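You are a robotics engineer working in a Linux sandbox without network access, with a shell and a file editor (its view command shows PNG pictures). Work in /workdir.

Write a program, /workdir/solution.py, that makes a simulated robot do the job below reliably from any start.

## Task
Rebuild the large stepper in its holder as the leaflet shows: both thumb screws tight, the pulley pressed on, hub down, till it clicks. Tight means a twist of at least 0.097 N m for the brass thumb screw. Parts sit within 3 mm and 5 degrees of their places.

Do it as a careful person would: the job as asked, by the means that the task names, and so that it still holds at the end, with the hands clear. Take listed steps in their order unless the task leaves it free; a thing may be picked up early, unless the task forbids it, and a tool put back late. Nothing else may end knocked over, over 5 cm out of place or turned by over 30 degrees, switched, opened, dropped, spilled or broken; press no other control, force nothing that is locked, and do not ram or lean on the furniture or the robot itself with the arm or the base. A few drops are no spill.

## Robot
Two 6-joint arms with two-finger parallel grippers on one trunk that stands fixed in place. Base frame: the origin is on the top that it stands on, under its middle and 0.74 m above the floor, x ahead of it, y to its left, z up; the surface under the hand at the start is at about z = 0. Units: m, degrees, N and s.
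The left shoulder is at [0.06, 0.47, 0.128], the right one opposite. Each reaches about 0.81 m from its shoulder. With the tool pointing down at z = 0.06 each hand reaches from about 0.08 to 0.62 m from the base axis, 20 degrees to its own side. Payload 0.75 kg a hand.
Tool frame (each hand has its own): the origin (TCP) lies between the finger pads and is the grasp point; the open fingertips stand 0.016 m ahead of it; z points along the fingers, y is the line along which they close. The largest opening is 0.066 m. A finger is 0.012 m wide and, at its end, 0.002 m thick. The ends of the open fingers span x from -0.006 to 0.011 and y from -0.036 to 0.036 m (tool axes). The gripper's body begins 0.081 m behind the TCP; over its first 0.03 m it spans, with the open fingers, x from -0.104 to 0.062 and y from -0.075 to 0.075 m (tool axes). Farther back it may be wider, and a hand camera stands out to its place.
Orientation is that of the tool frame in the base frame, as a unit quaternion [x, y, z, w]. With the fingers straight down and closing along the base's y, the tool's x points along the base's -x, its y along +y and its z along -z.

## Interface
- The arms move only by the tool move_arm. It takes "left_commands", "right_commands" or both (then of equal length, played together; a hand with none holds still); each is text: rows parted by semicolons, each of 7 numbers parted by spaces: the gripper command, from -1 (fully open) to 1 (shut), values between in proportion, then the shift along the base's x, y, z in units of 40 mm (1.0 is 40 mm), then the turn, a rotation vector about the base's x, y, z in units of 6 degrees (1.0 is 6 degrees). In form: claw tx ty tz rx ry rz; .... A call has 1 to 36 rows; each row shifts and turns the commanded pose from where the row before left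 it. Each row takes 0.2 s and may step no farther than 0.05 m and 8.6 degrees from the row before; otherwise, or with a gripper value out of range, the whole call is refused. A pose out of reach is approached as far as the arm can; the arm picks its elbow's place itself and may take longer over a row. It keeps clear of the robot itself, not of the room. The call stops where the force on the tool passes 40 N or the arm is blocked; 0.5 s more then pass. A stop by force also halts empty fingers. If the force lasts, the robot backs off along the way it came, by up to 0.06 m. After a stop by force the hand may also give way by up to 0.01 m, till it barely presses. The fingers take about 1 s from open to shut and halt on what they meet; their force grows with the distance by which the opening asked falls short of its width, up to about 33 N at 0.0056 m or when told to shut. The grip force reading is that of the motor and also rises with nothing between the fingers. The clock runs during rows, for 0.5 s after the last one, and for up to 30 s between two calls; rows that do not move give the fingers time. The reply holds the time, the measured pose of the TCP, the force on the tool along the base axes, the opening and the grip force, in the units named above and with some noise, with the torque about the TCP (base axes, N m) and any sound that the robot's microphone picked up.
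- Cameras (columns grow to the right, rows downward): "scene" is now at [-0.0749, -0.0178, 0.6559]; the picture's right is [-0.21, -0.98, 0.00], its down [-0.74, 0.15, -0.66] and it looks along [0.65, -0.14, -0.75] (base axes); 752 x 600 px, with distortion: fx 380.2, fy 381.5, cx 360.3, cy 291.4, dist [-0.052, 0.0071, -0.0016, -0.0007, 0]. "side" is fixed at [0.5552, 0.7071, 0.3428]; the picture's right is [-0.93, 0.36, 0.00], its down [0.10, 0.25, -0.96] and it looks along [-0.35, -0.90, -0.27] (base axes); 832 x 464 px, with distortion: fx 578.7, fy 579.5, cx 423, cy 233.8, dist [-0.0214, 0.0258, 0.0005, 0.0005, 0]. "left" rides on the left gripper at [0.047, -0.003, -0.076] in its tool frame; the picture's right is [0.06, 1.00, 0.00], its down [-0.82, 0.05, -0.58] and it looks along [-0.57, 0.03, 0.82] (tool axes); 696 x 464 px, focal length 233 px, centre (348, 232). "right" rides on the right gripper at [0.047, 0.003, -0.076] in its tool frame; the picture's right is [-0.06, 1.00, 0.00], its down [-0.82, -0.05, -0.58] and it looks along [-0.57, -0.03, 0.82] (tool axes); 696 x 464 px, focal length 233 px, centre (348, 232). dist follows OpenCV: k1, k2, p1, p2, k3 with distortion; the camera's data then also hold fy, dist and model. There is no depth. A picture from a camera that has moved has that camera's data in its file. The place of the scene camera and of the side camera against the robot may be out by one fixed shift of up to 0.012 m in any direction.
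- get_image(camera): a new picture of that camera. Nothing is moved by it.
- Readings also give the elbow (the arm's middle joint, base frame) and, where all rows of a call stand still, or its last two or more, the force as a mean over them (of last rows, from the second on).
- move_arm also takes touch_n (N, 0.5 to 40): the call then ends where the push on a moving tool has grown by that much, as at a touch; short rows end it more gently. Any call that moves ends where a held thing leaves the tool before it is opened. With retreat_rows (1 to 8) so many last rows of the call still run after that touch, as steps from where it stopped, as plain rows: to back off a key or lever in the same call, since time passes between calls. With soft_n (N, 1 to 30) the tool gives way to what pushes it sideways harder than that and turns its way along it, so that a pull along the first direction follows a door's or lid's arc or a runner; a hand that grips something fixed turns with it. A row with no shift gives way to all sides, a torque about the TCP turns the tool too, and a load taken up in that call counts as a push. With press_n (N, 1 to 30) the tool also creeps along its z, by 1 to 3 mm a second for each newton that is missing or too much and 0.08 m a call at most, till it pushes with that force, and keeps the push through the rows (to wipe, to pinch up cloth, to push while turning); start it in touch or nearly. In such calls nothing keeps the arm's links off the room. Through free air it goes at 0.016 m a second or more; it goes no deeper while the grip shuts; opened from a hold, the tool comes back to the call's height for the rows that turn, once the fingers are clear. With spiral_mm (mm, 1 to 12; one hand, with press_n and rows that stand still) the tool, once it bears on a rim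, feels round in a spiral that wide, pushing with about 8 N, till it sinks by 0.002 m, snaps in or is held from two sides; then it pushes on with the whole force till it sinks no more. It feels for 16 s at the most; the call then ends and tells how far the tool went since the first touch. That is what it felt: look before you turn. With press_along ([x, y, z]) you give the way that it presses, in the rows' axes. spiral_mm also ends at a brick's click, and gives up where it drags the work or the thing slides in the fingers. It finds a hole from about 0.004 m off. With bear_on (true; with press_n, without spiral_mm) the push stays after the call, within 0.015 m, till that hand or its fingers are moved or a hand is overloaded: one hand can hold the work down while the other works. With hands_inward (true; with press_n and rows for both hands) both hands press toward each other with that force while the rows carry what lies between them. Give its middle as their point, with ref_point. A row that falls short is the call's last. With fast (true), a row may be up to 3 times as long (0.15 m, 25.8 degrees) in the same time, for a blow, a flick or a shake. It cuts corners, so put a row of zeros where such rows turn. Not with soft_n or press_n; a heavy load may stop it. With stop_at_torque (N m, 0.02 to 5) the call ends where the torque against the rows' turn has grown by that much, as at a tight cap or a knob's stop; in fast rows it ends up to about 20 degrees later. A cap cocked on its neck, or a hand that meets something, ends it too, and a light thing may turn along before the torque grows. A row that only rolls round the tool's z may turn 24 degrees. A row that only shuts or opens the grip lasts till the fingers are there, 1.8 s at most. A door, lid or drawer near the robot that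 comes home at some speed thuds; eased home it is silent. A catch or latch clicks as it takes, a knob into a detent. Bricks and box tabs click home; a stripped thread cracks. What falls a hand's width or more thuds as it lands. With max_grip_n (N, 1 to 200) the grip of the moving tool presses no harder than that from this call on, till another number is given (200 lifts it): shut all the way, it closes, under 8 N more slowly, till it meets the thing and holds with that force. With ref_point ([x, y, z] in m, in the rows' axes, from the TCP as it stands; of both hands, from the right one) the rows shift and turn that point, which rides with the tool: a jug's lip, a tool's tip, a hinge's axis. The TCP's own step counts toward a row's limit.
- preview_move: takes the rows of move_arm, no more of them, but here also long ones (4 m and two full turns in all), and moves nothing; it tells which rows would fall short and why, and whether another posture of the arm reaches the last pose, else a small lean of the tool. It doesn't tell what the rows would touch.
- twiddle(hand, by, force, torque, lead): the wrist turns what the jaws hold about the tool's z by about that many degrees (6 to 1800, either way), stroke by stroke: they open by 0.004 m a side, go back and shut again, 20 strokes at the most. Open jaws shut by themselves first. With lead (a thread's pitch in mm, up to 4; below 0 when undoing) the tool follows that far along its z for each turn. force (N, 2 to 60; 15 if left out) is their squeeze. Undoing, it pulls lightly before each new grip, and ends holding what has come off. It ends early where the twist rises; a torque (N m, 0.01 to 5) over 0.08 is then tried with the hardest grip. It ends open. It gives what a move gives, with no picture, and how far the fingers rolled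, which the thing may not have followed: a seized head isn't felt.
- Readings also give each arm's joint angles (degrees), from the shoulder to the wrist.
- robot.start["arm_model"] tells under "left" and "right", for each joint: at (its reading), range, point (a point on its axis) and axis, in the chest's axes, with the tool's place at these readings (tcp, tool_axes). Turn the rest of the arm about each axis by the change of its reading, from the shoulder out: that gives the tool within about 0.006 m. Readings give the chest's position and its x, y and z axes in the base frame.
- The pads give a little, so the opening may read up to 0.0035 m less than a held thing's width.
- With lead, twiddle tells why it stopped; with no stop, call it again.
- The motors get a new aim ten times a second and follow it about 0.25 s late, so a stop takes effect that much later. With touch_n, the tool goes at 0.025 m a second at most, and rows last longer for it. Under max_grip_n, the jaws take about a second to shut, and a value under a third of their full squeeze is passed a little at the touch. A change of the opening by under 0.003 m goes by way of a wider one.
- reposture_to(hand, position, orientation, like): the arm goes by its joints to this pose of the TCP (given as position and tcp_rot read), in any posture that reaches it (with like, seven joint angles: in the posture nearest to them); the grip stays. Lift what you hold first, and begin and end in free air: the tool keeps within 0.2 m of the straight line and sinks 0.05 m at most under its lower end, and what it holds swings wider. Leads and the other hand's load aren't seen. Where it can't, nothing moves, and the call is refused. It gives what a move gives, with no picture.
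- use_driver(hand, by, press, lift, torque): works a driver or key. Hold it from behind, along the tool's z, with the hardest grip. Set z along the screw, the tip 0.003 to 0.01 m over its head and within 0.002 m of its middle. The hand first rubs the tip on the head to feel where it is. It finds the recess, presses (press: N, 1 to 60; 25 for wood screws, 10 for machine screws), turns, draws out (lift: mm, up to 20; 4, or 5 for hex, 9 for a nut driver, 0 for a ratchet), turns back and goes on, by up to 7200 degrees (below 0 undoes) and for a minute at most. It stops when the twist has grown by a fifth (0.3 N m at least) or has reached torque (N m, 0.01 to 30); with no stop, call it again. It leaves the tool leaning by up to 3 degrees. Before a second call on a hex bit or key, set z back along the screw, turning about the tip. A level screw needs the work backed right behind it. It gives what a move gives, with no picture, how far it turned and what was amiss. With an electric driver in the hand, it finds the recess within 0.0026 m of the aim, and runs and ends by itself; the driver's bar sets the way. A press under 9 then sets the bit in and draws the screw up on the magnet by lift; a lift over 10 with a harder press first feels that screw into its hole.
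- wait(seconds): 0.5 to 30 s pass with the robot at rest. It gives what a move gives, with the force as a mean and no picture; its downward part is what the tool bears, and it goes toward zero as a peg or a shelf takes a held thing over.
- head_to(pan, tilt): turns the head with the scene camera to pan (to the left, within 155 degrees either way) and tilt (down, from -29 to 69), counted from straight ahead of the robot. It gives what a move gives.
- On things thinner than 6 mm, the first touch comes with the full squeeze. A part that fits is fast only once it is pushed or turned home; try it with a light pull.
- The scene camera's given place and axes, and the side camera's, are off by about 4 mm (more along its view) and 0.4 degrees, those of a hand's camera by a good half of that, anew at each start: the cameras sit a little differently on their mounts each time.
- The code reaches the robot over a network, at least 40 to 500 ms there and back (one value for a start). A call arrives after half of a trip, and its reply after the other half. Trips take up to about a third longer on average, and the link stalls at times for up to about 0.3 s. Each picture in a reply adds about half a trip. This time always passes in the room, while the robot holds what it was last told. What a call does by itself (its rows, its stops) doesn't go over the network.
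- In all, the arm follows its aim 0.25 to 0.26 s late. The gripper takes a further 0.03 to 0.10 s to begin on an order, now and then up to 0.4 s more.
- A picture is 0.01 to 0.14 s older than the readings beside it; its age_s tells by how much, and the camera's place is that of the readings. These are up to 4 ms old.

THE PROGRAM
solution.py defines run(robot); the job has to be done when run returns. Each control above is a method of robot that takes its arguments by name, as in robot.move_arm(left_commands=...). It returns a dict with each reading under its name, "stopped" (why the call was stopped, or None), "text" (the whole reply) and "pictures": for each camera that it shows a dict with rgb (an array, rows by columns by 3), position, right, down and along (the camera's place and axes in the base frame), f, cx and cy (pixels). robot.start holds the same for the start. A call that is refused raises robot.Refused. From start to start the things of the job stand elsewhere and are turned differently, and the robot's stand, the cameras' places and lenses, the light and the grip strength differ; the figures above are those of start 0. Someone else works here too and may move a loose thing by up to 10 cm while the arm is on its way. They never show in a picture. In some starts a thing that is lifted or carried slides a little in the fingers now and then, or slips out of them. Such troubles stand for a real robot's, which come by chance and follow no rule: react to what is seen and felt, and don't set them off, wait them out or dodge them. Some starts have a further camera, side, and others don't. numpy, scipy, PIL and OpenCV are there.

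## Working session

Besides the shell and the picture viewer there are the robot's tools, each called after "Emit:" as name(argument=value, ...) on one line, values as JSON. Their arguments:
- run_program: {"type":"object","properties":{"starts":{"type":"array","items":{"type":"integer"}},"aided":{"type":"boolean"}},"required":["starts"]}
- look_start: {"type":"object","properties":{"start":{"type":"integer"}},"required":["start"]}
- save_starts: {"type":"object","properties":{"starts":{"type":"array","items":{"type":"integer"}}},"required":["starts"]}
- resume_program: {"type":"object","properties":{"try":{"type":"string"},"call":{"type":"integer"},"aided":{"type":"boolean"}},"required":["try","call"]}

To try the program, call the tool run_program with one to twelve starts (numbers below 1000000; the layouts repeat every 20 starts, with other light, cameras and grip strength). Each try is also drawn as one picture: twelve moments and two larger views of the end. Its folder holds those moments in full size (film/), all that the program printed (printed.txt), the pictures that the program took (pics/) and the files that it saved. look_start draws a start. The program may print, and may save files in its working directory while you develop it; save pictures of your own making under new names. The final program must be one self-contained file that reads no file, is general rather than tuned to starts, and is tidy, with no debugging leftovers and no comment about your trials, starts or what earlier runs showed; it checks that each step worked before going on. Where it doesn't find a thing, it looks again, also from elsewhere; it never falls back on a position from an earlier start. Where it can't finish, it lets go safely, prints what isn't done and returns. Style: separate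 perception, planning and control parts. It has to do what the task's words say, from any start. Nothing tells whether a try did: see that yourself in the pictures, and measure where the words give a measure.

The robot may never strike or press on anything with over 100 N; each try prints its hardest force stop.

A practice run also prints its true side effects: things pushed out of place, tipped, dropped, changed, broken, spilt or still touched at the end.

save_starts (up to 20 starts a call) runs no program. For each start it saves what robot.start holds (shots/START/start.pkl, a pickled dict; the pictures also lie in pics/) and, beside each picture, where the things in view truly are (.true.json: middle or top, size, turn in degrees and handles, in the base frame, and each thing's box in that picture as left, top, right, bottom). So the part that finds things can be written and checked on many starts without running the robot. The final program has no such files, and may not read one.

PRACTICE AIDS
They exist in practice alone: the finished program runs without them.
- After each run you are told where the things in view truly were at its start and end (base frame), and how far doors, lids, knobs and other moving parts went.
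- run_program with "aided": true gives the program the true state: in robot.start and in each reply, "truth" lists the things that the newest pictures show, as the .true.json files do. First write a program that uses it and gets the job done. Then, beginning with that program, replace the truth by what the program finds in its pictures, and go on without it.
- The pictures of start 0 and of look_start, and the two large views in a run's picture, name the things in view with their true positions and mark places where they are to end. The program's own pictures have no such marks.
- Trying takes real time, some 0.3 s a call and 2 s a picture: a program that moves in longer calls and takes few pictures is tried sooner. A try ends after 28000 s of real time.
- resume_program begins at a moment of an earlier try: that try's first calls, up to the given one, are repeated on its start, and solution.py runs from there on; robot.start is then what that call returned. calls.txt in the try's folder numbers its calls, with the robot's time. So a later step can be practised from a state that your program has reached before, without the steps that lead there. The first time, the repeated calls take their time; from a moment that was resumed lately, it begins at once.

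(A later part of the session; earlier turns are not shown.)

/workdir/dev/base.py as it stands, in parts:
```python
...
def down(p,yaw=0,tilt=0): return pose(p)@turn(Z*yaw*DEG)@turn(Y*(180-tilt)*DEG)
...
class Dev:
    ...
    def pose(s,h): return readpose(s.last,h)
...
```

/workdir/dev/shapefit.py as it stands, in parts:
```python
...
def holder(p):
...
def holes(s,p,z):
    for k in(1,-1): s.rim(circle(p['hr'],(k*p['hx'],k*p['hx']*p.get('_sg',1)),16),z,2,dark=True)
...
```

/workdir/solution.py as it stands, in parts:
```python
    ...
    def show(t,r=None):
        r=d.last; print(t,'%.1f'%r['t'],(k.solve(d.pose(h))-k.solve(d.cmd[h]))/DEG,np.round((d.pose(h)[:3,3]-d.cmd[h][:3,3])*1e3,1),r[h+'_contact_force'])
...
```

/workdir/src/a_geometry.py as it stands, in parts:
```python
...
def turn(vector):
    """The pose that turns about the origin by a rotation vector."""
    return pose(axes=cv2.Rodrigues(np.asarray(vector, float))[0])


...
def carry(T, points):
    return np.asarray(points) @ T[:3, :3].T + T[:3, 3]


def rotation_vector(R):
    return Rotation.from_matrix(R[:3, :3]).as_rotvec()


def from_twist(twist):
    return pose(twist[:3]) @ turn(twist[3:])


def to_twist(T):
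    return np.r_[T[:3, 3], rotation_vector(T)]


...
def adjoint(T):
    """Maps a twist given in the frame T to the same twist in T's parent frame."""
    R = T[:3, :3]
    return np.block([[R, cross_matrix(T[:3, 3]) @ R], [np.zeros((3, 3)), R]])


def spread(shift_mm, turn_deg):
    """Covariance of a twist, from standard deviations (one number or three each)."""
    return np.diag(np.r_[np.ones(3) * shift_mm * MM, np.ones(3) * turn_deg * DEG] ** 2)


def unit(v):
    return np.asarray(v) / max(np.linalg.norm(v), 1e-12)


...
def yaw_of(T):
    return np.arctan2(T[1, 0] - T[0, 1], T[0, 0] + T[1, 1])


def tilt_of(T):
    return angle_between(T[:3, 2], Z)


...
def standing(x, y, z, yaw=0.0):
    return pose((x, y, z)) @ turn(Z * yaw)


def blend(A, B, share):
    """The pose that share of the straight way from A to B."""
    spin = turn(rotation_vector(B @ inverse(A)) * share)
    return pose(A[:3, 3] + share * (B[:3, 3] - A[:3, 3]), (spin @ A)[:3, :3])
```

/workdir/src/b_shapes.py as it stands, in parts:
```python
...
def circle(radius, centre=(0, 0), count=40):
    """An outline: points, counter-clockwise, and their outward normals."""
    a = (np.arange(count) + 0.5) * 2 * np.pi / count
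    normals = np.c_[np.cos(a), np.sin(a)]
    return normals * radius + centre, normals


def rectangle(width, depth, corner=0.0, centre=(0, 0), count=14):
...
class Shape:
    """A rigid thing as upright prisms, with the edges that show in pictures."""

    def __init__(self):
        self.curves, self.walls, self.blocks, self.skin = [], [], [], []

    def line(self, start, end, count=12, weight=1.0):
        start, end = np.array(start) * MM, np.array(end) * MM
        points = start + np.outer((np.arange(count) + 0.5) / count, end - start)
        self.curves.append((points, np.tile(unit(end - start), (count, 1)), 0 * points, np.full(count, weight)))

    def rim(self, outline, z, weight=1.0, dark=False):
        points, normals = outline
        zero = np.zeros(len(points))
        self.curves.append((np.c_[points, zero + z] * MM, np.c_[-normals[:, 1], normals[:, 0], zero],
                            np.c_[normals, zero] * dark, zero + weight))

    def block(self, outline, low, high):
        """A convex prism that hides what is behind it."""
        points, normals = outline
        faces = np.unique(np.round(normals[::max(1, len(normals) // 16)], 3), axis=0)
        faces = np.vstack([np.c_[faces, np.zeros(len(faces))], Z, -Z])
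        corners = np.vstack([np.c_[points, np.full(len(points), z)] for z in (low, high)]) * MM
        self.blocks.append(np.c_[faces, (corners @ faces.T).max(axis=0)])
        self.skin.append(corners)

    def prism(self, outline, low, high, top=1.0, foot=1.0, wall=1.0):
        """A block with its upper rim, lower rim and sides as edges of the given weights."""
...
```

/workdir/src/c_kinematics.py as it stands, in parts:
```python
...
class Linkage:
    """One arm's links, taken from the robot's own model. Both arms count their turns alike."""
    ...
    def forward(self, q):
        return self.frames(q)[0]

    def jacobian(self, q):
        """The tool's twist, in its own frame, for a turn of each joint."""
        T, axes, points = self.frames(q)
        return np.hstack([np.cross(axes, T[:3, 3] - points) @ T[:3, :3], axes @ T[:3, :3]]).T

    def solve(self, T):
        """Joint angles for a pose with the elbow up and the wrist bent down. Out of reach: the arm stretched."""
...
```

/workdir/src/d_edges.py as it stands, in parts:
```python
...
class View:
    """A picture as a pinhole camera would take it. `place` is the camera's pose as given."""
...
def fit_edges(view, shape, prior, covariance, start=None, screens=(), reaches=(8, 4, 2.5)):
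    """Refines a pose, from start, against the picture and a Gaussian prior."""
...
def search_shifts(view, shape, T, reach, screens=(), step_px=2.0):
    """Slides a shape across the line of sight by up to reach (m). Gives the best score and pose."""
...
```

View /workdir/v/a.png

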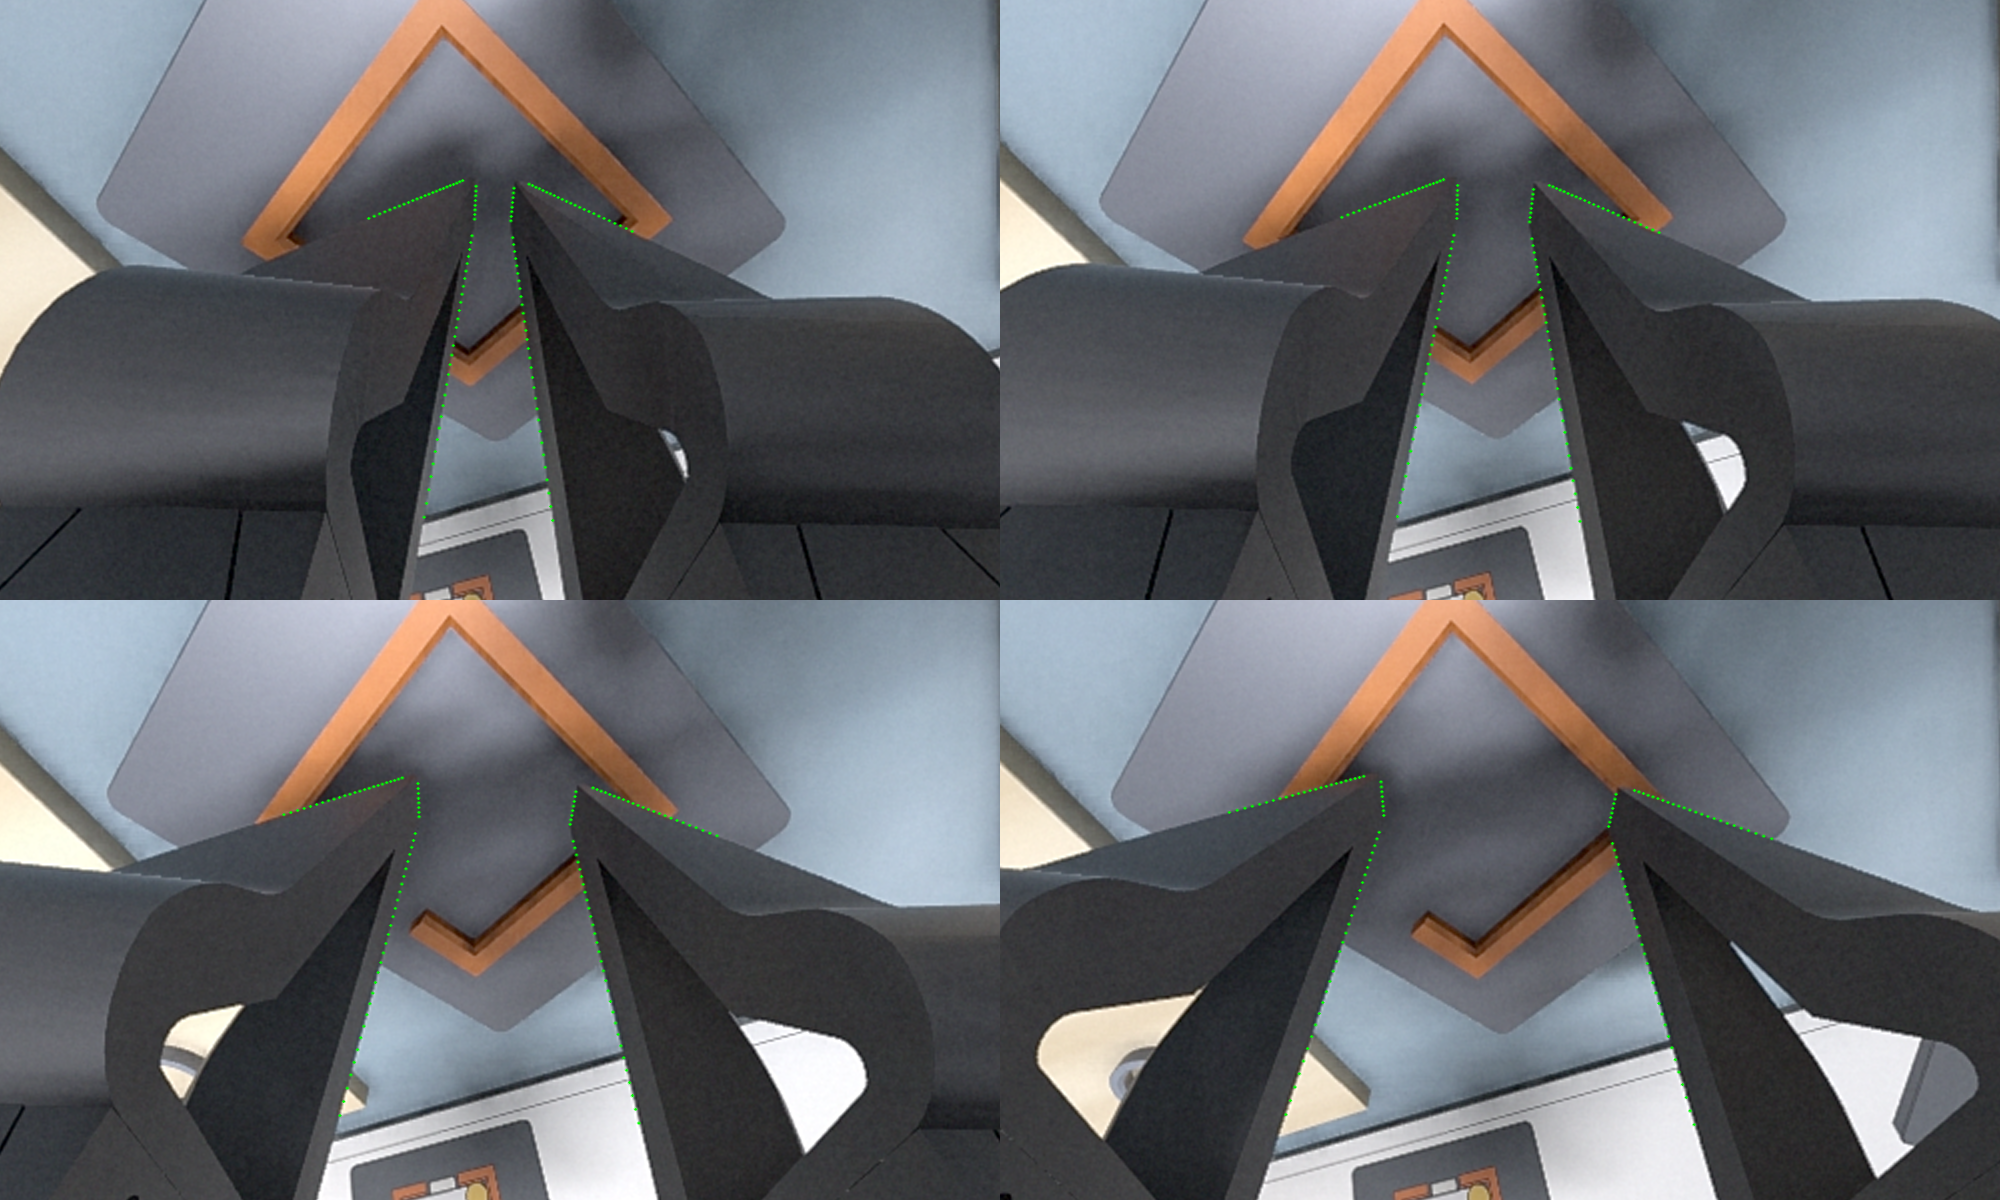

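```bash
cd /workdir
python3 - <<'E'
s=open('/workdir/src/b_shapes.py').read()
s=s.replace('''    def block(self, outline, low, high):
        """A convex prism that hides what is behind it."""
        points, normals = outline
        faces = np.unique(np.round(normals[::max(1, len(normals) // 16)], 3), axis=0)
        faces = np.vstack([np.c_[faces, np.zeros(len(faces))], Z, -Z])
        corners = np.vstack([np.c_[points, np.full(len(points), z)] for z in (low, high)]) * MM
        self.blocks.append(np.c_[faces, (corners @ faces.T).max(axis=0)])
        self.skin.append(corners)
''','''    def solid(self, corners, faces=None):
        """A convex body that hides what is behind it."""
        corners = np.array(corners) * MM
        faces = ConvexHull(corners).equations[:, :3] if faces is None else faces
        faces = np.unique(np.round(faces, 3), axis=0)
        self.blocks.append(np.c_[faces, (corners @ faces.T).max(axis=0)])
        self.skin.append(corners)

    def block(self, outline, low, high):
        points, normals = outline
        self.solid(np.vstack([np.c_[points, np.full(len(points), z)] for z in (low, high)]),
                   np.vstack([np.c_[normals, np.zeros(len(normals))], Z, -Z]))
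''')
s=s.replace('''"""A rigid thing as upright prisms, with the edges that show in pictures."""''','''"""A rigid thing made of convex bodies, with the edges that show in pictures."""''')
s+='''

MOTOR_WIDTH = 56.4
SCREW_HOLES = ((21.55, 21.55), (-21.55, -21.55))
FINGERTIP = 16.7    # ahead of the TCP
FULL_OPENING = 66 * MM


def holder_shape():
    shape = Shape()
    plate, top, outer, inner, chamfer, gap = 12, 17, 36.2, 29.3, 30.3, 11.1
    shape.prism(rectangle(130, 110, 5, count=22), 0, plate, foot=0.5, wall=0)
    wall, middle, stub = outer - inner, (outer + inner) / 2, (outer + gap) / 2
    for width, depth, centre in ((wall, 2 * outer, (middle, 0)), (wall, 2 * outer, (-middle, 0)),
                                 (2 * outer, wall, (0, middle)), (outer - gap, wall, (stub, -middle)),
                                 (outer - gap, wall, (-stub, -middle))):
        shape.block(rectangle(width, depth, centre=centre, count=2), plate, top)
    for half, z, weight in ((outer, top, 1), (outer, plate, 1), (inner, plate, 1), (chamfer, top, 0.5)):
        corners = [(gap, -half), (half, -half), (half, half), (-half, half), (-half, -half), (-gap, -half)]
        for a, b, count in zip(corners, corners[1:], (6, 18, 18, 18, 6)):
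            shape.line((*a, z), (*b, z), count, weight)
    for x, z in itertools.product((gap, -gap), (plate, top)):
        shape.line((x, -inner, z), (x, -outer, z), 2, 0.5)
    return shape


def housing_shape(low, high):
    """The square body that both caps and the stator have, with its two screw holes."""
    shape = Shape()
    shape.prism(rectangle(MOTOR_WIDTH, MOTOR_WIDTH, 5.3), low, high, foot=0.6)
    for hole in SCREW_HOLES:
        shape.rim(circle(2.8, hole, 16), high, 2, dark=True)
    return shape


def rear_cap_shape():
    shape = housing_shape(0, 15.2)
    for radius, z, weight in ((24.5, 15.2, 0.5), (21, 18.1, 0.5), (13.3, 15.2, 1)):
        shape.rim(circle(radius), z, weight)
    shape.prism(rectangle(18.2, 7, centre=(0, -MOTOR_WIDTH / 2 - 3.5), count=5), 3.6, 9.4, top=2, foot=0.5, wall=0)
    return shape


def stator_shape():
    shape = housing_shape(0, 39.7)
    shape.rim(circle(25), 39.7)
    return shape


def front_cap_shape():
    shape = housing_shape(2.5, 18.25)
    shape.prism(circle(19), 18.25, 20, top=0.7, foot=0, wall=0)
    shape.rim(circle(5.5, count=20), 20, dark=True)
    return shape


def rotor_shape():
    shape = Shape()
    for radius, low, high in ((12.6, 0, 8), (16, 13.5, 44.2), (12.6, 49.5, 57.2), (5.1, 57.2, 67.6), (3.17, 67.6, 85)):
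        shape.prism(circle(radius, count=32 if radius > 6 else 12), low, high)
    return shape


def pulley_shape():
    shape = Shape()
    shape.prism(circle(11), 0, 9)
    shape.prism(circle(9.6), 9, 18, top=0, foot=0, wall=0.3)
    shape.prism(circle(11), 18, 19, foot=0, wall=0)
    shape.rim(circle(3.4, count=20), 19, dark=True)
    return shape


def screw_shape():
    shape = Shape()
    shape.prism(circle(2.45, count=12), 0, 34, top=0, foot=0.5)
    shape.prism(circle(2.45, count=12), 34, 65, top=0, foot=0)
    shape.prism(circle(7.4, count=24), 65, 79)
    return shape


def finger_section(opening, side, back):
    """The corners (mm, tool frame) of a finger's cross-section, that far back from its tip."""
    across = opening / MM / 2 + np.array([0.101 * back - 0.12, 0.473 * back + 1.38])
    return np.array([(x, side * y, FINGERTIP - back) for x in (-1.77 - 0.362 * back, 8.15 + 0.19 * back) for y in across])


def fingers_shape(opening):
    shape = Shape()
    for side in (1, -1):
        far_inner, far_outer, near_inner, near_outer = np.moveaxis(
            [finger_section(opening, side, back) for back in (0, 3, 30, 55, 75)], 1, 0)
        shape.line(far_inner[0], near_inner[0] - X, 8, 2)
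        shape.line(far_inner[1], far_inner[3], 30)
        shape.line(near_outer[1], near_outer[2], 24)
        shape.solid(np.vstack([finger_section(opening, side, back) for back in (0, 62)]))
        root = finger_section(opening, side, 75)
        shape.solid([(x, y, z) for x in (-30, 33) for y in root[:2, 1] for z in (-47, -80)])
    return shape


@dataclass(frozen=True, eq=False)
class Kind:
    """What is known of a sort of part beforehand. Lengths in mm."""
    name: str
    shape: Shape
    height: float
    seat: float = 0.0       # how high its foot lies in the finished motor, over the holder's foot
    entry: float = 0.0      # how high its foot is where it first may touch, on the way down
    symmetry: int = 0       # how many times it looks the same in one turn; 0 for a round part
    width: float = 0.0      # across which the fingers take it
    grip: tuple = ()        # the lowest and highest point of the side that the fingers take


HOLDER = Kind("holder", holder_shape(), 17, symmetry=1)
REAR_CAP = Kind("rear end cap", rear_cap_shape(), 18.1, 12, 17, 1, MOTOR_WIDTH, (7, 15))
STATOR = Kind("stator", stator_shape(), 39.7, 27.2, 30.3, 2, MOTOR_WIDTH, (20, 39))
ROTOR = Kind("rotor", rotor_shape(), 85, 18, 67, 0, 10.2, (59.5, 67.5))
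FRONT_CAP = Kind("front end cap", front_cap_shape(), 20, 64.4, 103, 2, MOTOR_WIDTH, (6, 18))
SCREW = Kind("thumb screw", screw_shape(), 79, 17.7, 82.7, 0, 14.8, (68, 79))
PULLEY = Kind("pulley", pulley_shape(), 19, 85.6, 103, 0, 22, (4, 19))
'''
open('/workdir/src/b_shapes.py','w').write(s)
E
cat > src/e_belief.py <<'E'


# =============================================================================
# Perception, part 2: one Kalman filter for the arms' errors, the cameras and the things
# =============================================================================
@dataclass
class Estimate:
    """A pose, and its twist for each error of the filter's state."""
    T: np.ndarray
    J: np.ndarray

    def __matmul__(self, other):
        if isinstance(other, Estimate):
            return Estimate(self.T @ other.T, adjoint(inverse(other.T)) @ self.J + other.J)
        return Estimate(self.T @ other, adjoint(inverse(other)) @ self.J)

    def inverse(self):
        return Estimate(inverse(self.T), -adjoint(self.T) @ self.J)


class Belief:
    """Named states, each a pose or six joint offsets, with their joint covariance."""
    SIZE = 6 * 20

    def __init__(self):
        self.values, self.slots = {}, {}
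        self.P = np.zeros((self.SIZE, self.SIZE))

    def put(self, key, value, noise):
        """Sets a state. Given an Estimate, its error stays tied to the others."""
        slot = self.slots.setdefault(key, slice(6 * len(self.slots), 6 * len(self.slots) + 6))
        tied = isinstance(value, Estimate)
        change = np.eye(self.SIZE)
        change[slot] = value.J if tied else 0
        self.P = change @ self.P @ change.T
        self.P[slot, slot] += noise
        self.values[key] = value.T if tied else value

    def get(self, key):
        return Estimate(self.values[key], np.eye(self.SIZE)[self.slots[key]])

    def exact(self, T):
        return Estimate(T, np.zeros((6, self.SIZE)))

    def loosen(self, key, noise):
        self.P[self.slots[key], self.slots[key]] += noise

    def covariance(self, estimate):
        return estimate.J @ self.P @ estimate.J.T

    def update(self, estimate, T, information, floor=np.zeros((6, 6)), pull=np.zeros(6)):
        """Takes in that the estimate was measured as T; floor is an error that the measurement can't get under."""
        soften = np.linalg.inv(np.eye(6) + information @ floor)
        pull = soften @ (information @ to_twist(inverse(estimate.T) @ T) + pull)
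        information = soften @ information
        gain = self.P @ estimate.J.T @ np.linalg.inv(np.eye(6) + information @ self.covariance(estimate))
        step = gain @ pull
        self.P = self.P - gain @ information @ estimate.J @ self.P
        self.P = (self.P + self.P.T) / 2
        for key, slot in self.slots.items():
            value = self.values[key]
            self.values[key] = value + step[slot] if value.ndim == 1 else value @ from_twist(step[slot])


class Thing:
    """A part and where it is believed to be: on the table (no parent), in a hand or in the holder."""

    def __init__(self, belief, kind):
        self.belief, self.kind = belief, kind
        self.parent = None
        self.identified = False     # a hand's camera has seen it closely, and which way round it stands

    @property
    def found(self):
        return self in self.belief.values

    @property
    def T(self):
        return self.estimate().T

    def estimate(self):
        own = self.belief.get(self)
        return own if self.parent is None else self.parent.estimate() @ own

    def set_loose(self, T, noise):
        self.parent, self.identified = None, False
        self.belief.put(self, T, noise)

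    def attach(self, parent, noise):
        """From now on it moves with the parent."""
        estimate = self.estimate()
        self.belief.put(self, estimate if parent is None else parent.estimate().inverse() @ estimate, noise)
        self.parent = parent

    def relabel(self, T):
        """Moves its frame, as when it turns out to stand another way round."""
        self.belief.put(self, self.belief.get(self) @ T, 0.0)


class Hand:
    """Where a hand and its camera truly are, for the joint angles that are read."""
    DRIFT = spread(0.9, 0.35)       # what the offsets don't explain
    DRIFT_SPAN = 30 * DEG           # the joints' travel over which that error is forgotten

    def __init__(self, belief, name, start):
        self.belief, self.name = belief, name
        self.linkage = Linkage(start["arm_model"][name], np.array(start["chest position"]))
        self.angles = self.linkage.solve(read_pose(start, name))
        self.opening = start[name + "_opening"]
        self.given_mount = inverse(read_pose(start, name)) @ View(start["pictures"][name]).place
        belief.put((name, "offsets"), np.zeros(6), np.diag(np.array([1.5, 1.0, 1.0, 3.0, 1.5, 3.0]) * DEG) ** 2)
        belief.put((name, "base"), np.eye(4), spread(3, 0.2))
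        belief.put((name, "tip"), np.eye(4), spread(1, 0.3))
        belief.put((name, "drift"), np.eye(4), self.DRIFT)
        belief.put((name, "mount"), self.given_mount, spread(2, 0.2))

    def state(self, what):
        return self.belief.get((self.name, what))

    @property
    def T(self):
        return self.estimate().T

    def estimate(self):
        offsets = self.state("offsets")
        angles = self.angles + offsets.T
        links = Estimate(self.linkage.forward(angles), self.linkage.jacobian(angles) @ offsets.J)
        return self.state("base") @ links @ self.state("tip") @ self.state("drift")

    def camera(self):
        return self.estimate() @ self.state("mount")

    def angles_for(self, T):
        """The joint angles that will be read when the tool truly is at T."""
        base, tip, drift, offsets = (self.belief.values[self.name, what] for what in ("base", "tip", "drift", "offsets"))
        return self.linkage.solve(inverse(base) @ T @ inverse(tip @ drift)) - offsets

    def note_reading(self, T):
        angles = self.linkage.solve(T)
        kept = np.exp(-np.linalg.norm(angles - self.angles) / self.DRIFT_SPAN)
        drift = self.state("drift")
        self.belief.put((self.name, "drift"), Estimate(blend(np.eye(4), drift.T, kept), drift.J * kept),
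                        self.DRIFT * (1 - kept ** 2) + spread(0.1, 0.04))
        self.angles = angles


def read_pose(reply, name):
    return pose(reply[name + "_position"], Rotation.from_quat(reply[name + "_tcp_rot"]).as_matrix())
E
python3 - <<'E'
import pickle
st=pickle.load(open('/workdir/shots/0/start.pkl','rb'))
print({k:v for k,v in st.items() if k not in('pictures','arm_model','text')}); print(st['arm_model']['left']); print({k:v for k,v in st['pictures']['left'].items() if k!='rgb'})
L=pickle.load(open('/workdir/runs/005_start9/log.pkl','rb'))
e=[e for e in L if e['call']=='move_arm'][-1]; print({k:v for k,v in e.items() if k not in('truth','cmd')})
E
```

```text
{'stopped': None, 't': 0.0, 'left_position': [0.3105, 0.1703, 0.2652], 'left_tcp_rot': [0.002, 1.0, 0.008, -0.007], 'left_contact_force': [-1.1, -0.2, -1.0], 'left_wrist_torque': [0.02, -0.01, 0.0], 'left_opening': 0.066, 'left_grasp_force': 0.1, 'left_joint angles': [50.1, 7.6, 0.0, 73.4, 0.0, 100.3, 49.8], 'left_elbow': [0.1228, 0.3941, 0.418], 'right_position': [0.2738, -0.0882, 0.2737], 'right_tcp_rot': [-0.004, 1.0, -0.01, -0.006], 'right_contact_force': [-0.8, -0.6, -0.2], 'right_wrist_torque': [-0.02, 0.05, -0.03], 'right_opening': 0.066, 'right_grasp_force': 0.0, 'right_joint angles': [60.7, 18.8, 0.0, 55.6, 0.1, 106.9, 60.2], 'right_elbow': [0.1349, -0.336, 0.393], 'chest position': [-0.0001, -0.0001, 0.1279], 'chest axes': [[1.0, 0.0, 0.0], [0.0, 1.0, 0.0], [0.0, 0.0, 1.0]], 'head pan, tilt': [-11.8, 48.7]}
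{'at': [50.1, 7.59, 0.0, 73.37, 0.03, 100.29, 49.85], 'range': [[-175.0, 175.0], [-104.0, 70.0], [0.0, 0.0], [2.0, 178.0], [-175.0, 175.0], [-105.0, 126.0], [-175.0, 175.0]], 'point': [[0.06, 0.47, -0.048], [0.06, 0.47, 0.0], [0.06, 0.47, 0.0], [0.1233, 0.3943, 0.2895], [0.25, 0.2428, 0.321], [0.3133, 0.167, 0.3367], [0.3118, 0.1687, 0.2319]], 'axis': [[0.0, 0.0, -1.0], [0.7672, 0.6414, 0.0], [0.0, 0.0, 0.0], [0.7672, 0.6414, 0.0], [-0.6334, 0.7577, -0.1571], [0.7673, 0.6413, -0.0006], [0.0145, -0.0165, 0.9998]], 'slides': [False, False, False, False, False, False, False], 'tcp': [0.3105, 0.1703, 0.137], 'tool_axes': [[-0.9999, 0.0037, 0.0138], [0.0039, 0.9999, 0.0164], [-0.0137, 0.0165, -0.9998]]}
{'position': array([0.2645, 0.1666, 0.3409]), 'right': array([-0.0562,  0.9983,  0.0166]), 'down': array([0.825 , 0.0371, 0.5639]), 'along': array([ 0.5623,  0.0453, -0.8257]), 'f': 233.4, 'cx': 348.0, 'cy': 232.0, 'age_s': 0.066}
{'stopped': None, 'text': "t: 110.7\nleft_position: [0.3566, 0.0513, 0.0415]\nleft_tcp_rot: [0.259, 0.966, 0.01, -0.013]\nleft_contact_force: [-1.2, 1.4, -2.8]\nleft_mean force: [-0.84, 1.07, -2.72]\nleft_wrist_torque: [-0.07, -0.03, 0.01]\nleft_opening: 0.0661\nleft_grasp_force: 0.2\nleft_joint angles: [54.6, 38.1, 0.0, 68.6, 0.1, 75.1, 24.6]\nleft_elbow: [0.194, 0.2809, 0.327]\nright_position: [0.2993, -0.3513, 0.2236]\nright_tcp_rot: [-0.175, 0.984, 0.005, 0.001]\nright_contact_force: [-0.3, 0.5, 0.1]\nright_mean force: [0.01, -0.39, 0.09]\nright_wrist_torque: [-0.03, 0.0, 0.01]\nright_opening: 0.0661\nright_grasp_force: 0.1\nright_joint angles: [26.0, -17.5, 0.0, 109.2, 0.5, 88.1, 5.8]\nright_elbow: [0.0301, -0.485, 0.432]\nleft joints allow a turn about the tool's z of: [200.0, -150.0]\nchest position: [0.0001, -0.0, 0.1278]\nchest axes: [[1.0,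 0.0, 0.0], [0.0, 1.0, 0.0], [0.0, 0.0, 1.0]]\nhead pan, tilt: [5.2, 61.7]", 't': 110.7, 'left_position': [0.3566, 0.0513, 0.0415], 'left_tcp_rot': [0.259, 0.966, 0.01, -0.013], 'left_contact_force': [-1.2, 1.4, -2.8], 'left_mean force': [-0.84, 1.07, -2.72], 'left_wrist_torque': [-0.07, -0.03, 0.01], 'left_opening': 0.0661, 'left_grasp_force': 0.2, 'left_joint angles': [54.6, 38.1, 0.0, 68.6, 0.1, 75.1, 24.6], 'left_elbow': [0.194, 0.2809, 0.327], 'right_position': [0.2993, -0.3513, 0.2236], 'right_tcp_rot': [-0.175, 0.984, 0.005, 0.001], 'right_contact_force': [-0.3, 0.5, 0.1], 'right_mean force': [0.01, -0.39, 0.09], 'right_wrist_torque': [-0.03, 0.0, 0.01], 'right_opening': 0.0661, 'right_grasp_force': 0.1, 'right_joint angles': [26.0, -17.5, 0.0, 109.2, 0.5, 88.1, 5.8], 'right_elbow': [0.0301, -0.485, 0.432], "left joints allow a turn about the tool's z of": [200.0, -150.0], 'chest position': [0.0001, -0.0, 0.1278], 'chest axes': [[1.0, 0.0, 0.0], [0.0, 1.0, 0.0], [0.0, 0.0, 1.0]], 'head pan, tilt': [5.2, 61.7], 'pictures': {}, 'call': 'move_arm', 'kw': {'left_commands': '-1.000 0 0 0 0 0 0'}, 'tag': None, 'n': 66}
```

```bash
cd /workdir; ls src; python3 - <<'E'
s=open('/workdir/src/e_belief.py').read()
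s=s.replace('''    def note_reading(self, T):''','''    def pose_for(self, angles):
        base, tip, drift, offsets = (self.belief.values[self.name, what] for what in ("base", "tip", "drift", "offsets"))
        return base @ self.linkage.forward(angles + offsets) @ tip @ drift

    def note_reading(self, T):''')
s=s.replace('''    def relabel(self, T):''','''    def loosen(self, noise, about=None):
        """Allows that it has moved; the noise is given about its own frame or about another pose."""
        shift = np.eye(6) if about is None else adjoint(inverse(self.T) @ about)
        self.belief.loosen(self, shift @ noise @ shift.T)

    def relabel(self, T):''')
open('/workdir/src/e_belief.py','w').write(s)
E
cat > src/f_eyes.py <<'E'


# =============================================================================
# Perception, part 3: following the things with the hands' cameras
# =============================================================================
FIT_FLOOR = spread(0.15, 0.15)      # no fit is trusted more than this


def merit(fit):
    return fit.support * min(1.0, fit.visible / 20) - 0.004 * fit.surprise ** 2


def locate(view, shape, prior, covariance, screens, leans=(np.zeros(3),)):
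    """The best fit of a shape anywhere that the prior allows."""
    corners = np.vstack(shape.skin)
    size = np.linalg.norm(corners, axis=1).max()
    across = np.eye(3) - np.outer(*[unit(prior[:3, :3].T @ prior[:3, 3])] * 2)
    reach = 3 * np.sqrt(np.linalg.eigvalsh(across @ covariance[:3, :3] @ across)[-1])
    spin = 2.5 * np.sqrt(covariance[5, 5])
    pixel = np.linalg.norm(prior[:3, 3]) / view.focal
    if reach + spin * size < 4 * pixel:
        return fit_edges(view, shape, prior, covariance, screens=screens, reaches=(5, 3, 2.5))
    step = 5 * pixel / size
    yaws = np.arange(-int(spin / step), int(spin / step) + 1) * step
    found = [search_shifts(view, shape, prior @ turn(lean) @ turn(Z * yaw), reach, screens)
             for yaw in yaws for lean in leans]
    starts = [prior] + [T for _, T in sorted(found, key=lambda entry: -entry[0])[:2 + len(leans) // 4]]
    return max((fit_edges(view, shape, prior, covariance, start, screens) for start in starts), key=merit)


class Eyes:
    """Takes pictures with the hands' cameras and brings the belief up to date."""
    CONVINCING = 0.55

    def __init__(self, robot, belief, things):
        self.robot, self.belief, self.things = robot, belief, things

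    def picture(self, hand):
        view = View(self.robot.get_image(camera=hand.name)["pictures"][hand.name])
        hand.note_reading(view.place @ inverse(hand.given_mount))
        return view

    def calibrate_mount(self, view, hand):
        """Finds how the camera sits on the hand from where the fingers show."""
        seen = hand.state("mount").inverse()
        fit = fit_edges(view, fingers_shape(hand.opening), seen.T, self.belief.covariance(seen), reaches=(14, 8, 4, 2.5))
        if fit.support > 0.75:
            self.belief.update(seen, fit.T, fit.information, spread(0.1, 0.05), fit.pull)
        return fit.support > 0.75

    def screens(self, hand, thing):
        """What may hide a thing: the fingers and the things next to it."""
        to_camera = inverse(hand.camera().T)
        near = [other for other in self.things if other is not thing and other.found
                and np.linalg.norm(other.T[:3, 3] - thing.T[:3, 3]) < 0.12]
        return [(fingers_shape(hand.opening), to_camera @ hand.T, 0.8 * MM)] + [
            (other.kind.shape, to_camera @ other.T, 0.0 if other.parent or other.kind is HOLDER else 1 * MM)
            for other in near]

    def fit(self, view, hand, thing, doubt=0.0, relabel=np.eye(4), **options):
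        seen = hand.camera().inverse() @ thing.estimate() @ relabel
        return locate(view, thing.kind.shape, seen.T, self.belief.covariance(seen) + FIT_FLOOR + doubt,
                      self.screens(hand, thing), **options)

    def accept(self, hand, thing, fit):
        if merit(fit) < self.CONVINCING:
            return False
        self.belief.update(hand.camera().inverse() @ thing.estimate(), fit.T, fit.information, FIT_FLOOR, fit.pull)
        return True

    def measure(self, view, hand, thing):
        """Finds a thing where it should be; failing that, a little way off."""
        fit = self.fit(view, hand, thing)
        if merit(fit) < 0.7 and fit.visible > 15:
            doubt = spread(4, 4)
            wider = self.fit(view, hand, thing, doubt)
            if merit(wider) > max(merit(fit) + 0.12, self.CONVINCING + 0.05):
                thing.loosen(doubt)
                fit = wider
        return self.accept(hand, thing, fit)

    def look(self, hand, things):
        """One picture. Gives those of the things that it shows."""
        view = self.picture(hand)
        return [thing for thing in things if self.measure(view, hand, thing)]

    def identify(self, hand, thing):
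        """The first close look: which way round does the thing stand, and does it lean?"""
        view = self.picture(hand)
        symmetry = thing.kind.symmetry
        labels = [turn(Z * quarter * np.pi / 2) for quarter in range(4 // symmetry if symmetry else 1)]
        ring = [12 * DEG * np.array([np.cos(a), np.sin(a), 0]) for a in np.arange(8) * np.pi / 4]
        for leans in [np.zeros(3)], ring:
            fits = [self.fit(view, hand, thing, relabel=label, leans=leans) for label in labels]
            order = np.argsort([-merit(fit) for fit in fits])
            if merit(fits[order[0]]) > 0.7 or not symmetry:
                break
        best = fits[order[0]]
        if merit(best) < self.CONVINCING:
            return False
        thing.relabel(labels[order[0]])
        self.accept(hand, thing, best)
        thing.identified = len(fits) == 1 or merit(best) > merit(fits[order[1]]) + 0.02
        return True

    def assume_level(self, thing):
        """If a thing seems to stand level, on the table or on a board, it does."""
        T = thing.T
        sigma = np.sqrt(np.diag(self.belief.covariance(thing.estimate())))
        if tilt_of(T) < 2 * DEG + 2 * sigma[3:5].max() < 7 * DEG:
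            level = standing(*T[:3, 3], yaw_of(T))
            self.belief.update(thing.estimate(), level, np.diag([0, 0, 0, 1, 1, 0]) / (0.25 * DEG) ** 2)
E
cat > src/g_planning.py <<'E'


# =============================================================================
# Planning: which hand takes a part and how, and the ways between
# =============================================================================
TRAVEL_HEIGHT = 0.128       # above the upright screws and the finished motor
PAD_MIDDLE = 3.0            # mm; along the tool's x


def tool_pose(heading, tilt):
    """The fingers point down, or by tilt towards the heading; the camera is then on the under side."""
    return turn(Z * heading) @ turn(Y * (np.pi - tilt))


def raised(T, height):
    return pose(Z * height) @ T


def grip_pose(kind, heading, tilt):
    """The tool's pose, in a part's frame, for taking it."""
    T = tool_pose(heading, tilt)
    low, high = kind.grip
    corners = finger_section(0, 1, 0)
    tip = np.array([PAD_MIDDLE, 0, FINGERTIP])
    sag = carry(T, tip)[2] - carry(T, corners)[:, 2].min()
    touch = tip - Z * min(3.0, (high - low) / 3)
    return pose((Z * (low + sag - carry(T, tip)[2]) - carry(T, touch) * [1, 1, 0]) * MM) @ T


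def gripper_points(opening):
    """Points all over the fingers and over the front of the gripper's body, in the tool's frame."""
    fingers = np.vstack([finger_section(opening, side, back) for side in (1, -1) for back in (0, 6, 14, 24, 36, 50, 64)])
    across = np.linspace(-75, 75, 11)
    body = [(x, y, -81) for x in np.linspace(-104, 62, 12) for y in across]
    sides = [(x, y, z) for x in (-104, 62) for y in across for z in (-96, -111)]
    return fingers * MM, np.array(body + sides) * MM


class Obstacles:
    """The table's things as outlines with heights, and the leaflet as a slope."""

    def __init__(self, things, leaflet):
        self.leaflet, self.columns = leaflet, []
        for thing in things:
            T = thing.T
            doubt = 0.0 if thing.identified else 4 * MM
            for corners in thing.kind.shape.skin:
                corners = carry(T, corners)
                self.columns.append((ConvexHull(corners[:, :2]).equations, corners[:, 2].max(), doubt))

    def clearance(self, points):
        gaps = [np.maximum((points[:, :2] @ sides[:, :2].T + sides[:, 2]).max(axis=1) - doubt, points[:, 2] - top).min()
                for sides, top, doubt in self.columns]
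        return min(gaps + [points[:, 2].min() + 10 * MM, self.leaflet.clearance(points)])


@dataclass
class Leaflet:
    """The leaflet leans back from its foot, which runs across in front of the robot."""
    foot: np.ndarray        # a point on that line, seen from above
    back: np.ndarray        # the level direction in which it leans
    LEAN = 36 * DEG

    def clearance(self, points):
        behind = (points[:, :2] - self.foot) @ self.back
        return (points[:, 2] * np.sin(self.LEAN) - behind * np.cos(self.LEAN)).min()


def strain(hand, T):
    """How near a pose brings the arm to its limits: 0 is easy, infinite is out of the question."""
    _, shoulder, elbow, forearm, pitch, roll = hand.angles_for(T) / DEG
    bend = elbow - hand.linkage.crank / DEG
    margins = np.array([(bend - 14) / 26, (shoulder + 24) / 10, (67 - shoulder) / 6, (80 - abs(forearm)) / 35,
                        (pitch - 15) / 20, (121 - pitch) / 8, (166 - abs(roll)) / 20])
    return np.inf if margins.min() < 0 else float((np.clip(1 - margins, 0, 1) ** 2).sum() * 3)


def crowding(obstacles, T, points):
    """The same for how near the gripper comes to other things."""
    fingers, body = (obstacles.clearance(carry(T, group)) / MM for group in points)
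    if fingers < 0.5 or body < 5:
        return np.inf
    return 2 * np.clip(1 - fingers / 8, 0, 1) ** 2 + 3 * np.clip(1 - body / 25, 0, 1) ** 2


def pose_cost(hand, T, rise, obstacles, points):
    """The cost of coming down to a tool pose from rise above it."""
    cost = max(strain(hand, T), strain(hand, raised(T, rise)))
    return cost if cost == np.inf else cost + crowding(obstacles, T, points)


def hover_height(kind):
    """How far above its grip a part is looked at, and lifted to."""
    return (kind.height - kind.grip[0] + 35) * MM


def approach_opening(kind):
    return min(FULL_OPENING, (kind.width + 20) * MM)


def release_opening(kind):
    return min(FULL_OPENING, (kind.width + 9) * MM)


@dataclass
class Plan:
    hand: Hand
    grip: np.ndarray        # the tool's pose in the part's frame
    yaw: float              # of the part on its seat
    cost: float


def grip_headings(kind):
    if kind is REAR_CAP:
        return np.array([90, 270]) * DEG        # the fingers keep off the plug
    return np.arange(0, 360, 90 if kind.symmetry else 15) * DEG


def plan_transfer(hands, thing, seat, obstacles, tilts=(-15, 0, 10, 20, 30, 38, 45)):
    """The easiest way to take a thing and set it on a seat, or None."""
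    kind = thing.kind
    opened, parted = gripper_points(approach_opening(kind)), gripper_points(release_opening(kind))
    yaws = np.arange(0, 360, 360 // kind.symmetry if kind.symmetry else 15) * DEG
    rise = (kind.entry - kind.seat + 12) * MM
    plans = []
    for hand, tilt in itertools.product(hands, np.array(tilts) * DEG):
        effort = 2 * tilt ** 2 + (0.5 if tilt < 0 else 0)
        setting = {}
        for heading in grip_headings(kind):
            grip = grip_pose(kind, heading, tilt)
            taking = pose_cost(hand, thing.T @ grip, hover_height(kind), obstacles, opened)
            for yaw in yaws if taking < np.inf else ():
                key = round((heading + yaw) / DEG) % 360
                if key not in setting:
                    setting[key] = pose_cost(hand, seat @ turn(Z * yaw) @ grip, rise, obstacles, parted)
                rolls = [abs(hand.angles_for(T @ grip)[5]) for T in (thing.T, seat @ turn(Z * yaw))] if setting[key] < np.inf else [0]
                plans.append(Plan(hand, grip, yaw, effort + taking + setting[key] + 0.05 * sum(rolls)))
    return min((plan for plan in plans if plan.cost < np.inf), key=lambda plan: plan.cost, default=None)


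def plan_viewpoint(hand, point, distance, obstacles, swings=range(-90, 91, 30)):
    """An easy tool pose with the point that far ahead of the fingers, and its cost."""
    points = gripper_points(FULL_OPENING)
    bearing = np.arctan2(*(point - hand.linkage.shoulder)[1::-1])
    options = []
    for swung, tilt in itertools.product(np.array(swings) * DEG, np.array([0, 12, 24, 36, 46]) * DEG):
        T = pose(point) @ tool_pose(bearing + swung, tilt) @ pose((-0.02, 0, -distance))
        options.append((pose_cost(hand, T, 0.0, obstacles, points) + tilt ** 2 + 0.1 * swung ** 2, T))
    return min(options, key=lambda option: option[0])[::-1]


def within_reach(linkage, T):
    """The pose, drawn level towards the shoulder if the arm would be stretched."""
    wrist = T[:3, 3] - T[:3, 2] * linkage.hand - linkage.shoulder
    farthest = np.sqrt(max((0.98 * (linkage.upper + linkage.fore)) ** 2 - wrist[2] ** 2, 0.01))
    level = wrist * [1, 1, 0]
    return pose(-unit(level) * max(0.0, np.linalg.norm(level) - farthest)) @ T


def plan_route(hand, goal, load):
    """Tool poses from here to the goal: up, across above everything and down. load is points in the tool's frame."""
    start, linkage = hand.T, hand.linkage
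    points = np.vstack([*gripper_points(hand.opening), *load])
    first, last = hand.angles, hand.angles_for(goal)
    wrists = [T[:3, 3] - T[:3, 2] * linkage.hand for T in (start, goal)]
    count = int(max(np.abs(last - first).max() / (10 * DEG), np.linalg.norm(wrists[1] - wrists[0]) / 0.04)) + 2
    route = []
    for share in np.linspace(0, 1, count):
        T = hand.pose_for(first + share * (last - first))
        T[:3, 3] = wrists[0] + share * (wrists[1] - wrists[0]) + T[:3, 2] * linkage.hand
        route.append(within_reach(linkage, raised(T, max(0.0, TRAVEL_HEIGHT - carry(T, points)[:, 2].min()))))
    return route + [goal]
E
cat > src/h_control.py <<'E'


# =============================================================================
# Control: moving a soft arm to where it is wanted
# =============================================================================
class Trouble(Exception):
    """A step didn't work."""


class Slack:
    """How far each joint rests behind its aim: a steady part, and friction against its last motion."""

    def __init__(self):
        self.state = np.c_[np.zeros(6), np.array([0.4, 0.75, 0.3, 0.08, 0.15, 0.3]) * DEG]
        self.P = np.tile(np.diag(np.array([1.0, 0.12]) * DEG) ** 2, (6, 1, 1))
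        self.heading = np.zeros(6)

    def lag(self):
        return self.state[:, 0] + self.heading * self.state[:, 1]

    def forget(self, amount):
        self.P[:, 0, 0] += amount ** 2

    def learn(self, lag, moved):
        for joint in np.flatnonzero(moved):
            row = np.array([1.0, self.heading[joint]])
            gain = self.P[joint] @ row / (row @ self.P[joint] @ row + (0.15 * DEG) ** 2)
            self.state[joint] += gain * (lag[joint] - row @ self.state[joint])
            self.P[joint] -= np.outer(gain, row @ self.P[joint])
        self.state[:, 1] = np.maximum(self.state[:, 1], 0)


class Arm:
    """Drives one hand. Rows are steps from the robot's last aim, so that aim is kept here."""
    MOST_ROWS = 36
    DEAD = 0.05 * DEG       # a joint is left alone for less than this

    def __init__(self, robot, hand):
        self.robot, self.hand, self.linkage = robot, hand, hand.linkage
        self.aim = self.linkage.forward(hand.angles)
        self.claw = -1.0
        self.slack = Slack()
        self.reply = robot.start

    def reading(self, what):
        return self.reply[f"{self.hand.name}_{what}"]

    def note(self, reply, aim_kept=True):
        self.reply = reply
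        self.hand.note_reading(read_pose(reply, self.hand.name))
        self.hand.opening = self.reading("opening")
        if reply["stopped"] or not aim_kept:
            self.aim = read_pose(reply, self.hand.name)
            self.slack.forget(1 * DEG)
        return reply

    def send(self, aims, still=0, **options):
        """Plays aims as rows, as many as each needs, and then rows that stand still."""
        rows = []
        for aim in aims:
            shift, spin = aim[:3, 3] - self.aim[:3, 3], rotation_vector(aim @ inverse(self.aim))
            count = int(max(np.linalg.norm(shift) / 0.048, np.linalg.norm(spin) / (8.4 * DEG))) + 1
            rows += [np.r_[shift / 0.04, spin / (6 * DEG)] / count] * count
            self.aim = aim
        rows += [np.zeros(6)] * still
        for part in np.array_split(rows, (len(rows) - 1) // self.MOST_ROWS + 1):
            text = "; ".join(" ".join(f"{value:.5f}" for value in (self.claw, *row)) for row in part)
            reply = self.robot.move_arm(**{self.hand.name + "_commands": text}, **options)
            if self.note(reply, "press_n" not in options)["stopped"]:
                break
        return reply

    def follow_angles(self, targets, still=1, free=True, **options):
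        """Takes the joints through angles, aiming past each by its slack. free: nothing is being touched."""
        start = passed = self.hand.angles
        aim, aims = self.linkage.solve(self.aim), []
        for target in targets:
            moves = np.abs(target - passed) > self.DEAD
            self.slack.heading = np.where(moves, np.sign(target - passed), self.slack.heading)
            passed = np.where(moves, target, passed)
            aim = np.where(moves, target + self.slack.lag(), aim)
            aims.append(self.linkage.forward(aim))
        reply = self.send(aims, still, **options)
        travel = np.abs(self.hand.angles - start)
        self.slack.forget(0.08 * DEG + 0.012 * np.linalg.norm(travel))
        if free and not reply["stopped"]:
            self.slack.learn(aim - self.hand.angles, travel > 0.15 * DEG)
        return reply

    def follow(self, poses, step, **options):
        """Takes the tool through true poses in straight lines, by at most step a row, slowing down at the end."""
        corners = [self.hand.T, *poses]
        lengths = [max(np.linalg.norm(B[:3, 3] - A[:3, 3]) / step, np.linalg.norm(rotation_vector(B @ inverse(A))) / (7.5 * DEG), 1e-6)
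                   for A, B in zip(corners, corners[1:])]
        marks = np.r_[0, np.cumsum(lengths)]
        paces = np.ones(int(np.ceil(marks[-1])))
        if len(paces) > 2:
            paces = np.r_[0.4, paces[1:], 0.5, 0.2]
        places = np.interp(np.cumsum(paces) / paces.sum() * marks[-1], marks, np.arange(len(corners)))
        numbers = np.minimum(places.astype(int), len(corners) - 2)
        return self.follow_angles([self.hand.angles_for(blend(corners[k], corners[k + 1], place - k))
                                   for k, place in zip(numbers, places)], **options)

    def travel(self, goal, load=()):
        if self.follow(plan_route(self.hand, goal, load), 0.04, still=2)["stopped"]:
            raise Trouble(f"the {self.hand.name} arm was stopped on its way")

    def move(self, goal, step=0.012, **options):
        return self.follow([goal], step, **options)

    def steer(self, work, goal, lean=1.0 * DEG):
        """Brings work, a frame that rides with the tool, to the goal; by the wrist alone if that will do."""
        hand = self.hand
        error = to_twist(inverse(hand.T @ work) @ goal)
        motion = (adjoint(inverse(work)) @ self.linkage.jacobian(hand.angles))[:, 3:]
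        turns = np.linalg.lstsq(motion[[0, 1, 5]], error[[0, 1, 5]], rcond=None)[0]
        left = error - motion @ turns
        if np.linalg.norm(left[3:5]) < lean and abs(left[2]) < 1.5 * MM:
            return self.follow_angles([hand.angles + np.r_[0, 0, 0, turns]])
        return self.move(goal @ inverse(work))

    def set_opening(self, opening, **options):
        self.claw = float(np.clip(1 - 2 * opening / FULL_OPENING, -1, 1))
        return self.send([], still=1, **options)

    def twiddle(self, **options):
        reply = self.note(self.robot.twiddle(hand=self.hand.name, **options), aim_kept=False)
        self.claw = float(np.clip(1 - 2 * self.hand.opening / FULL_OPENING, -1, 1))
        return reply
E
```

```text
a_geometry.py
b_shapes.py
c_kinematics.py
d_edges.py
e_belief.py
```

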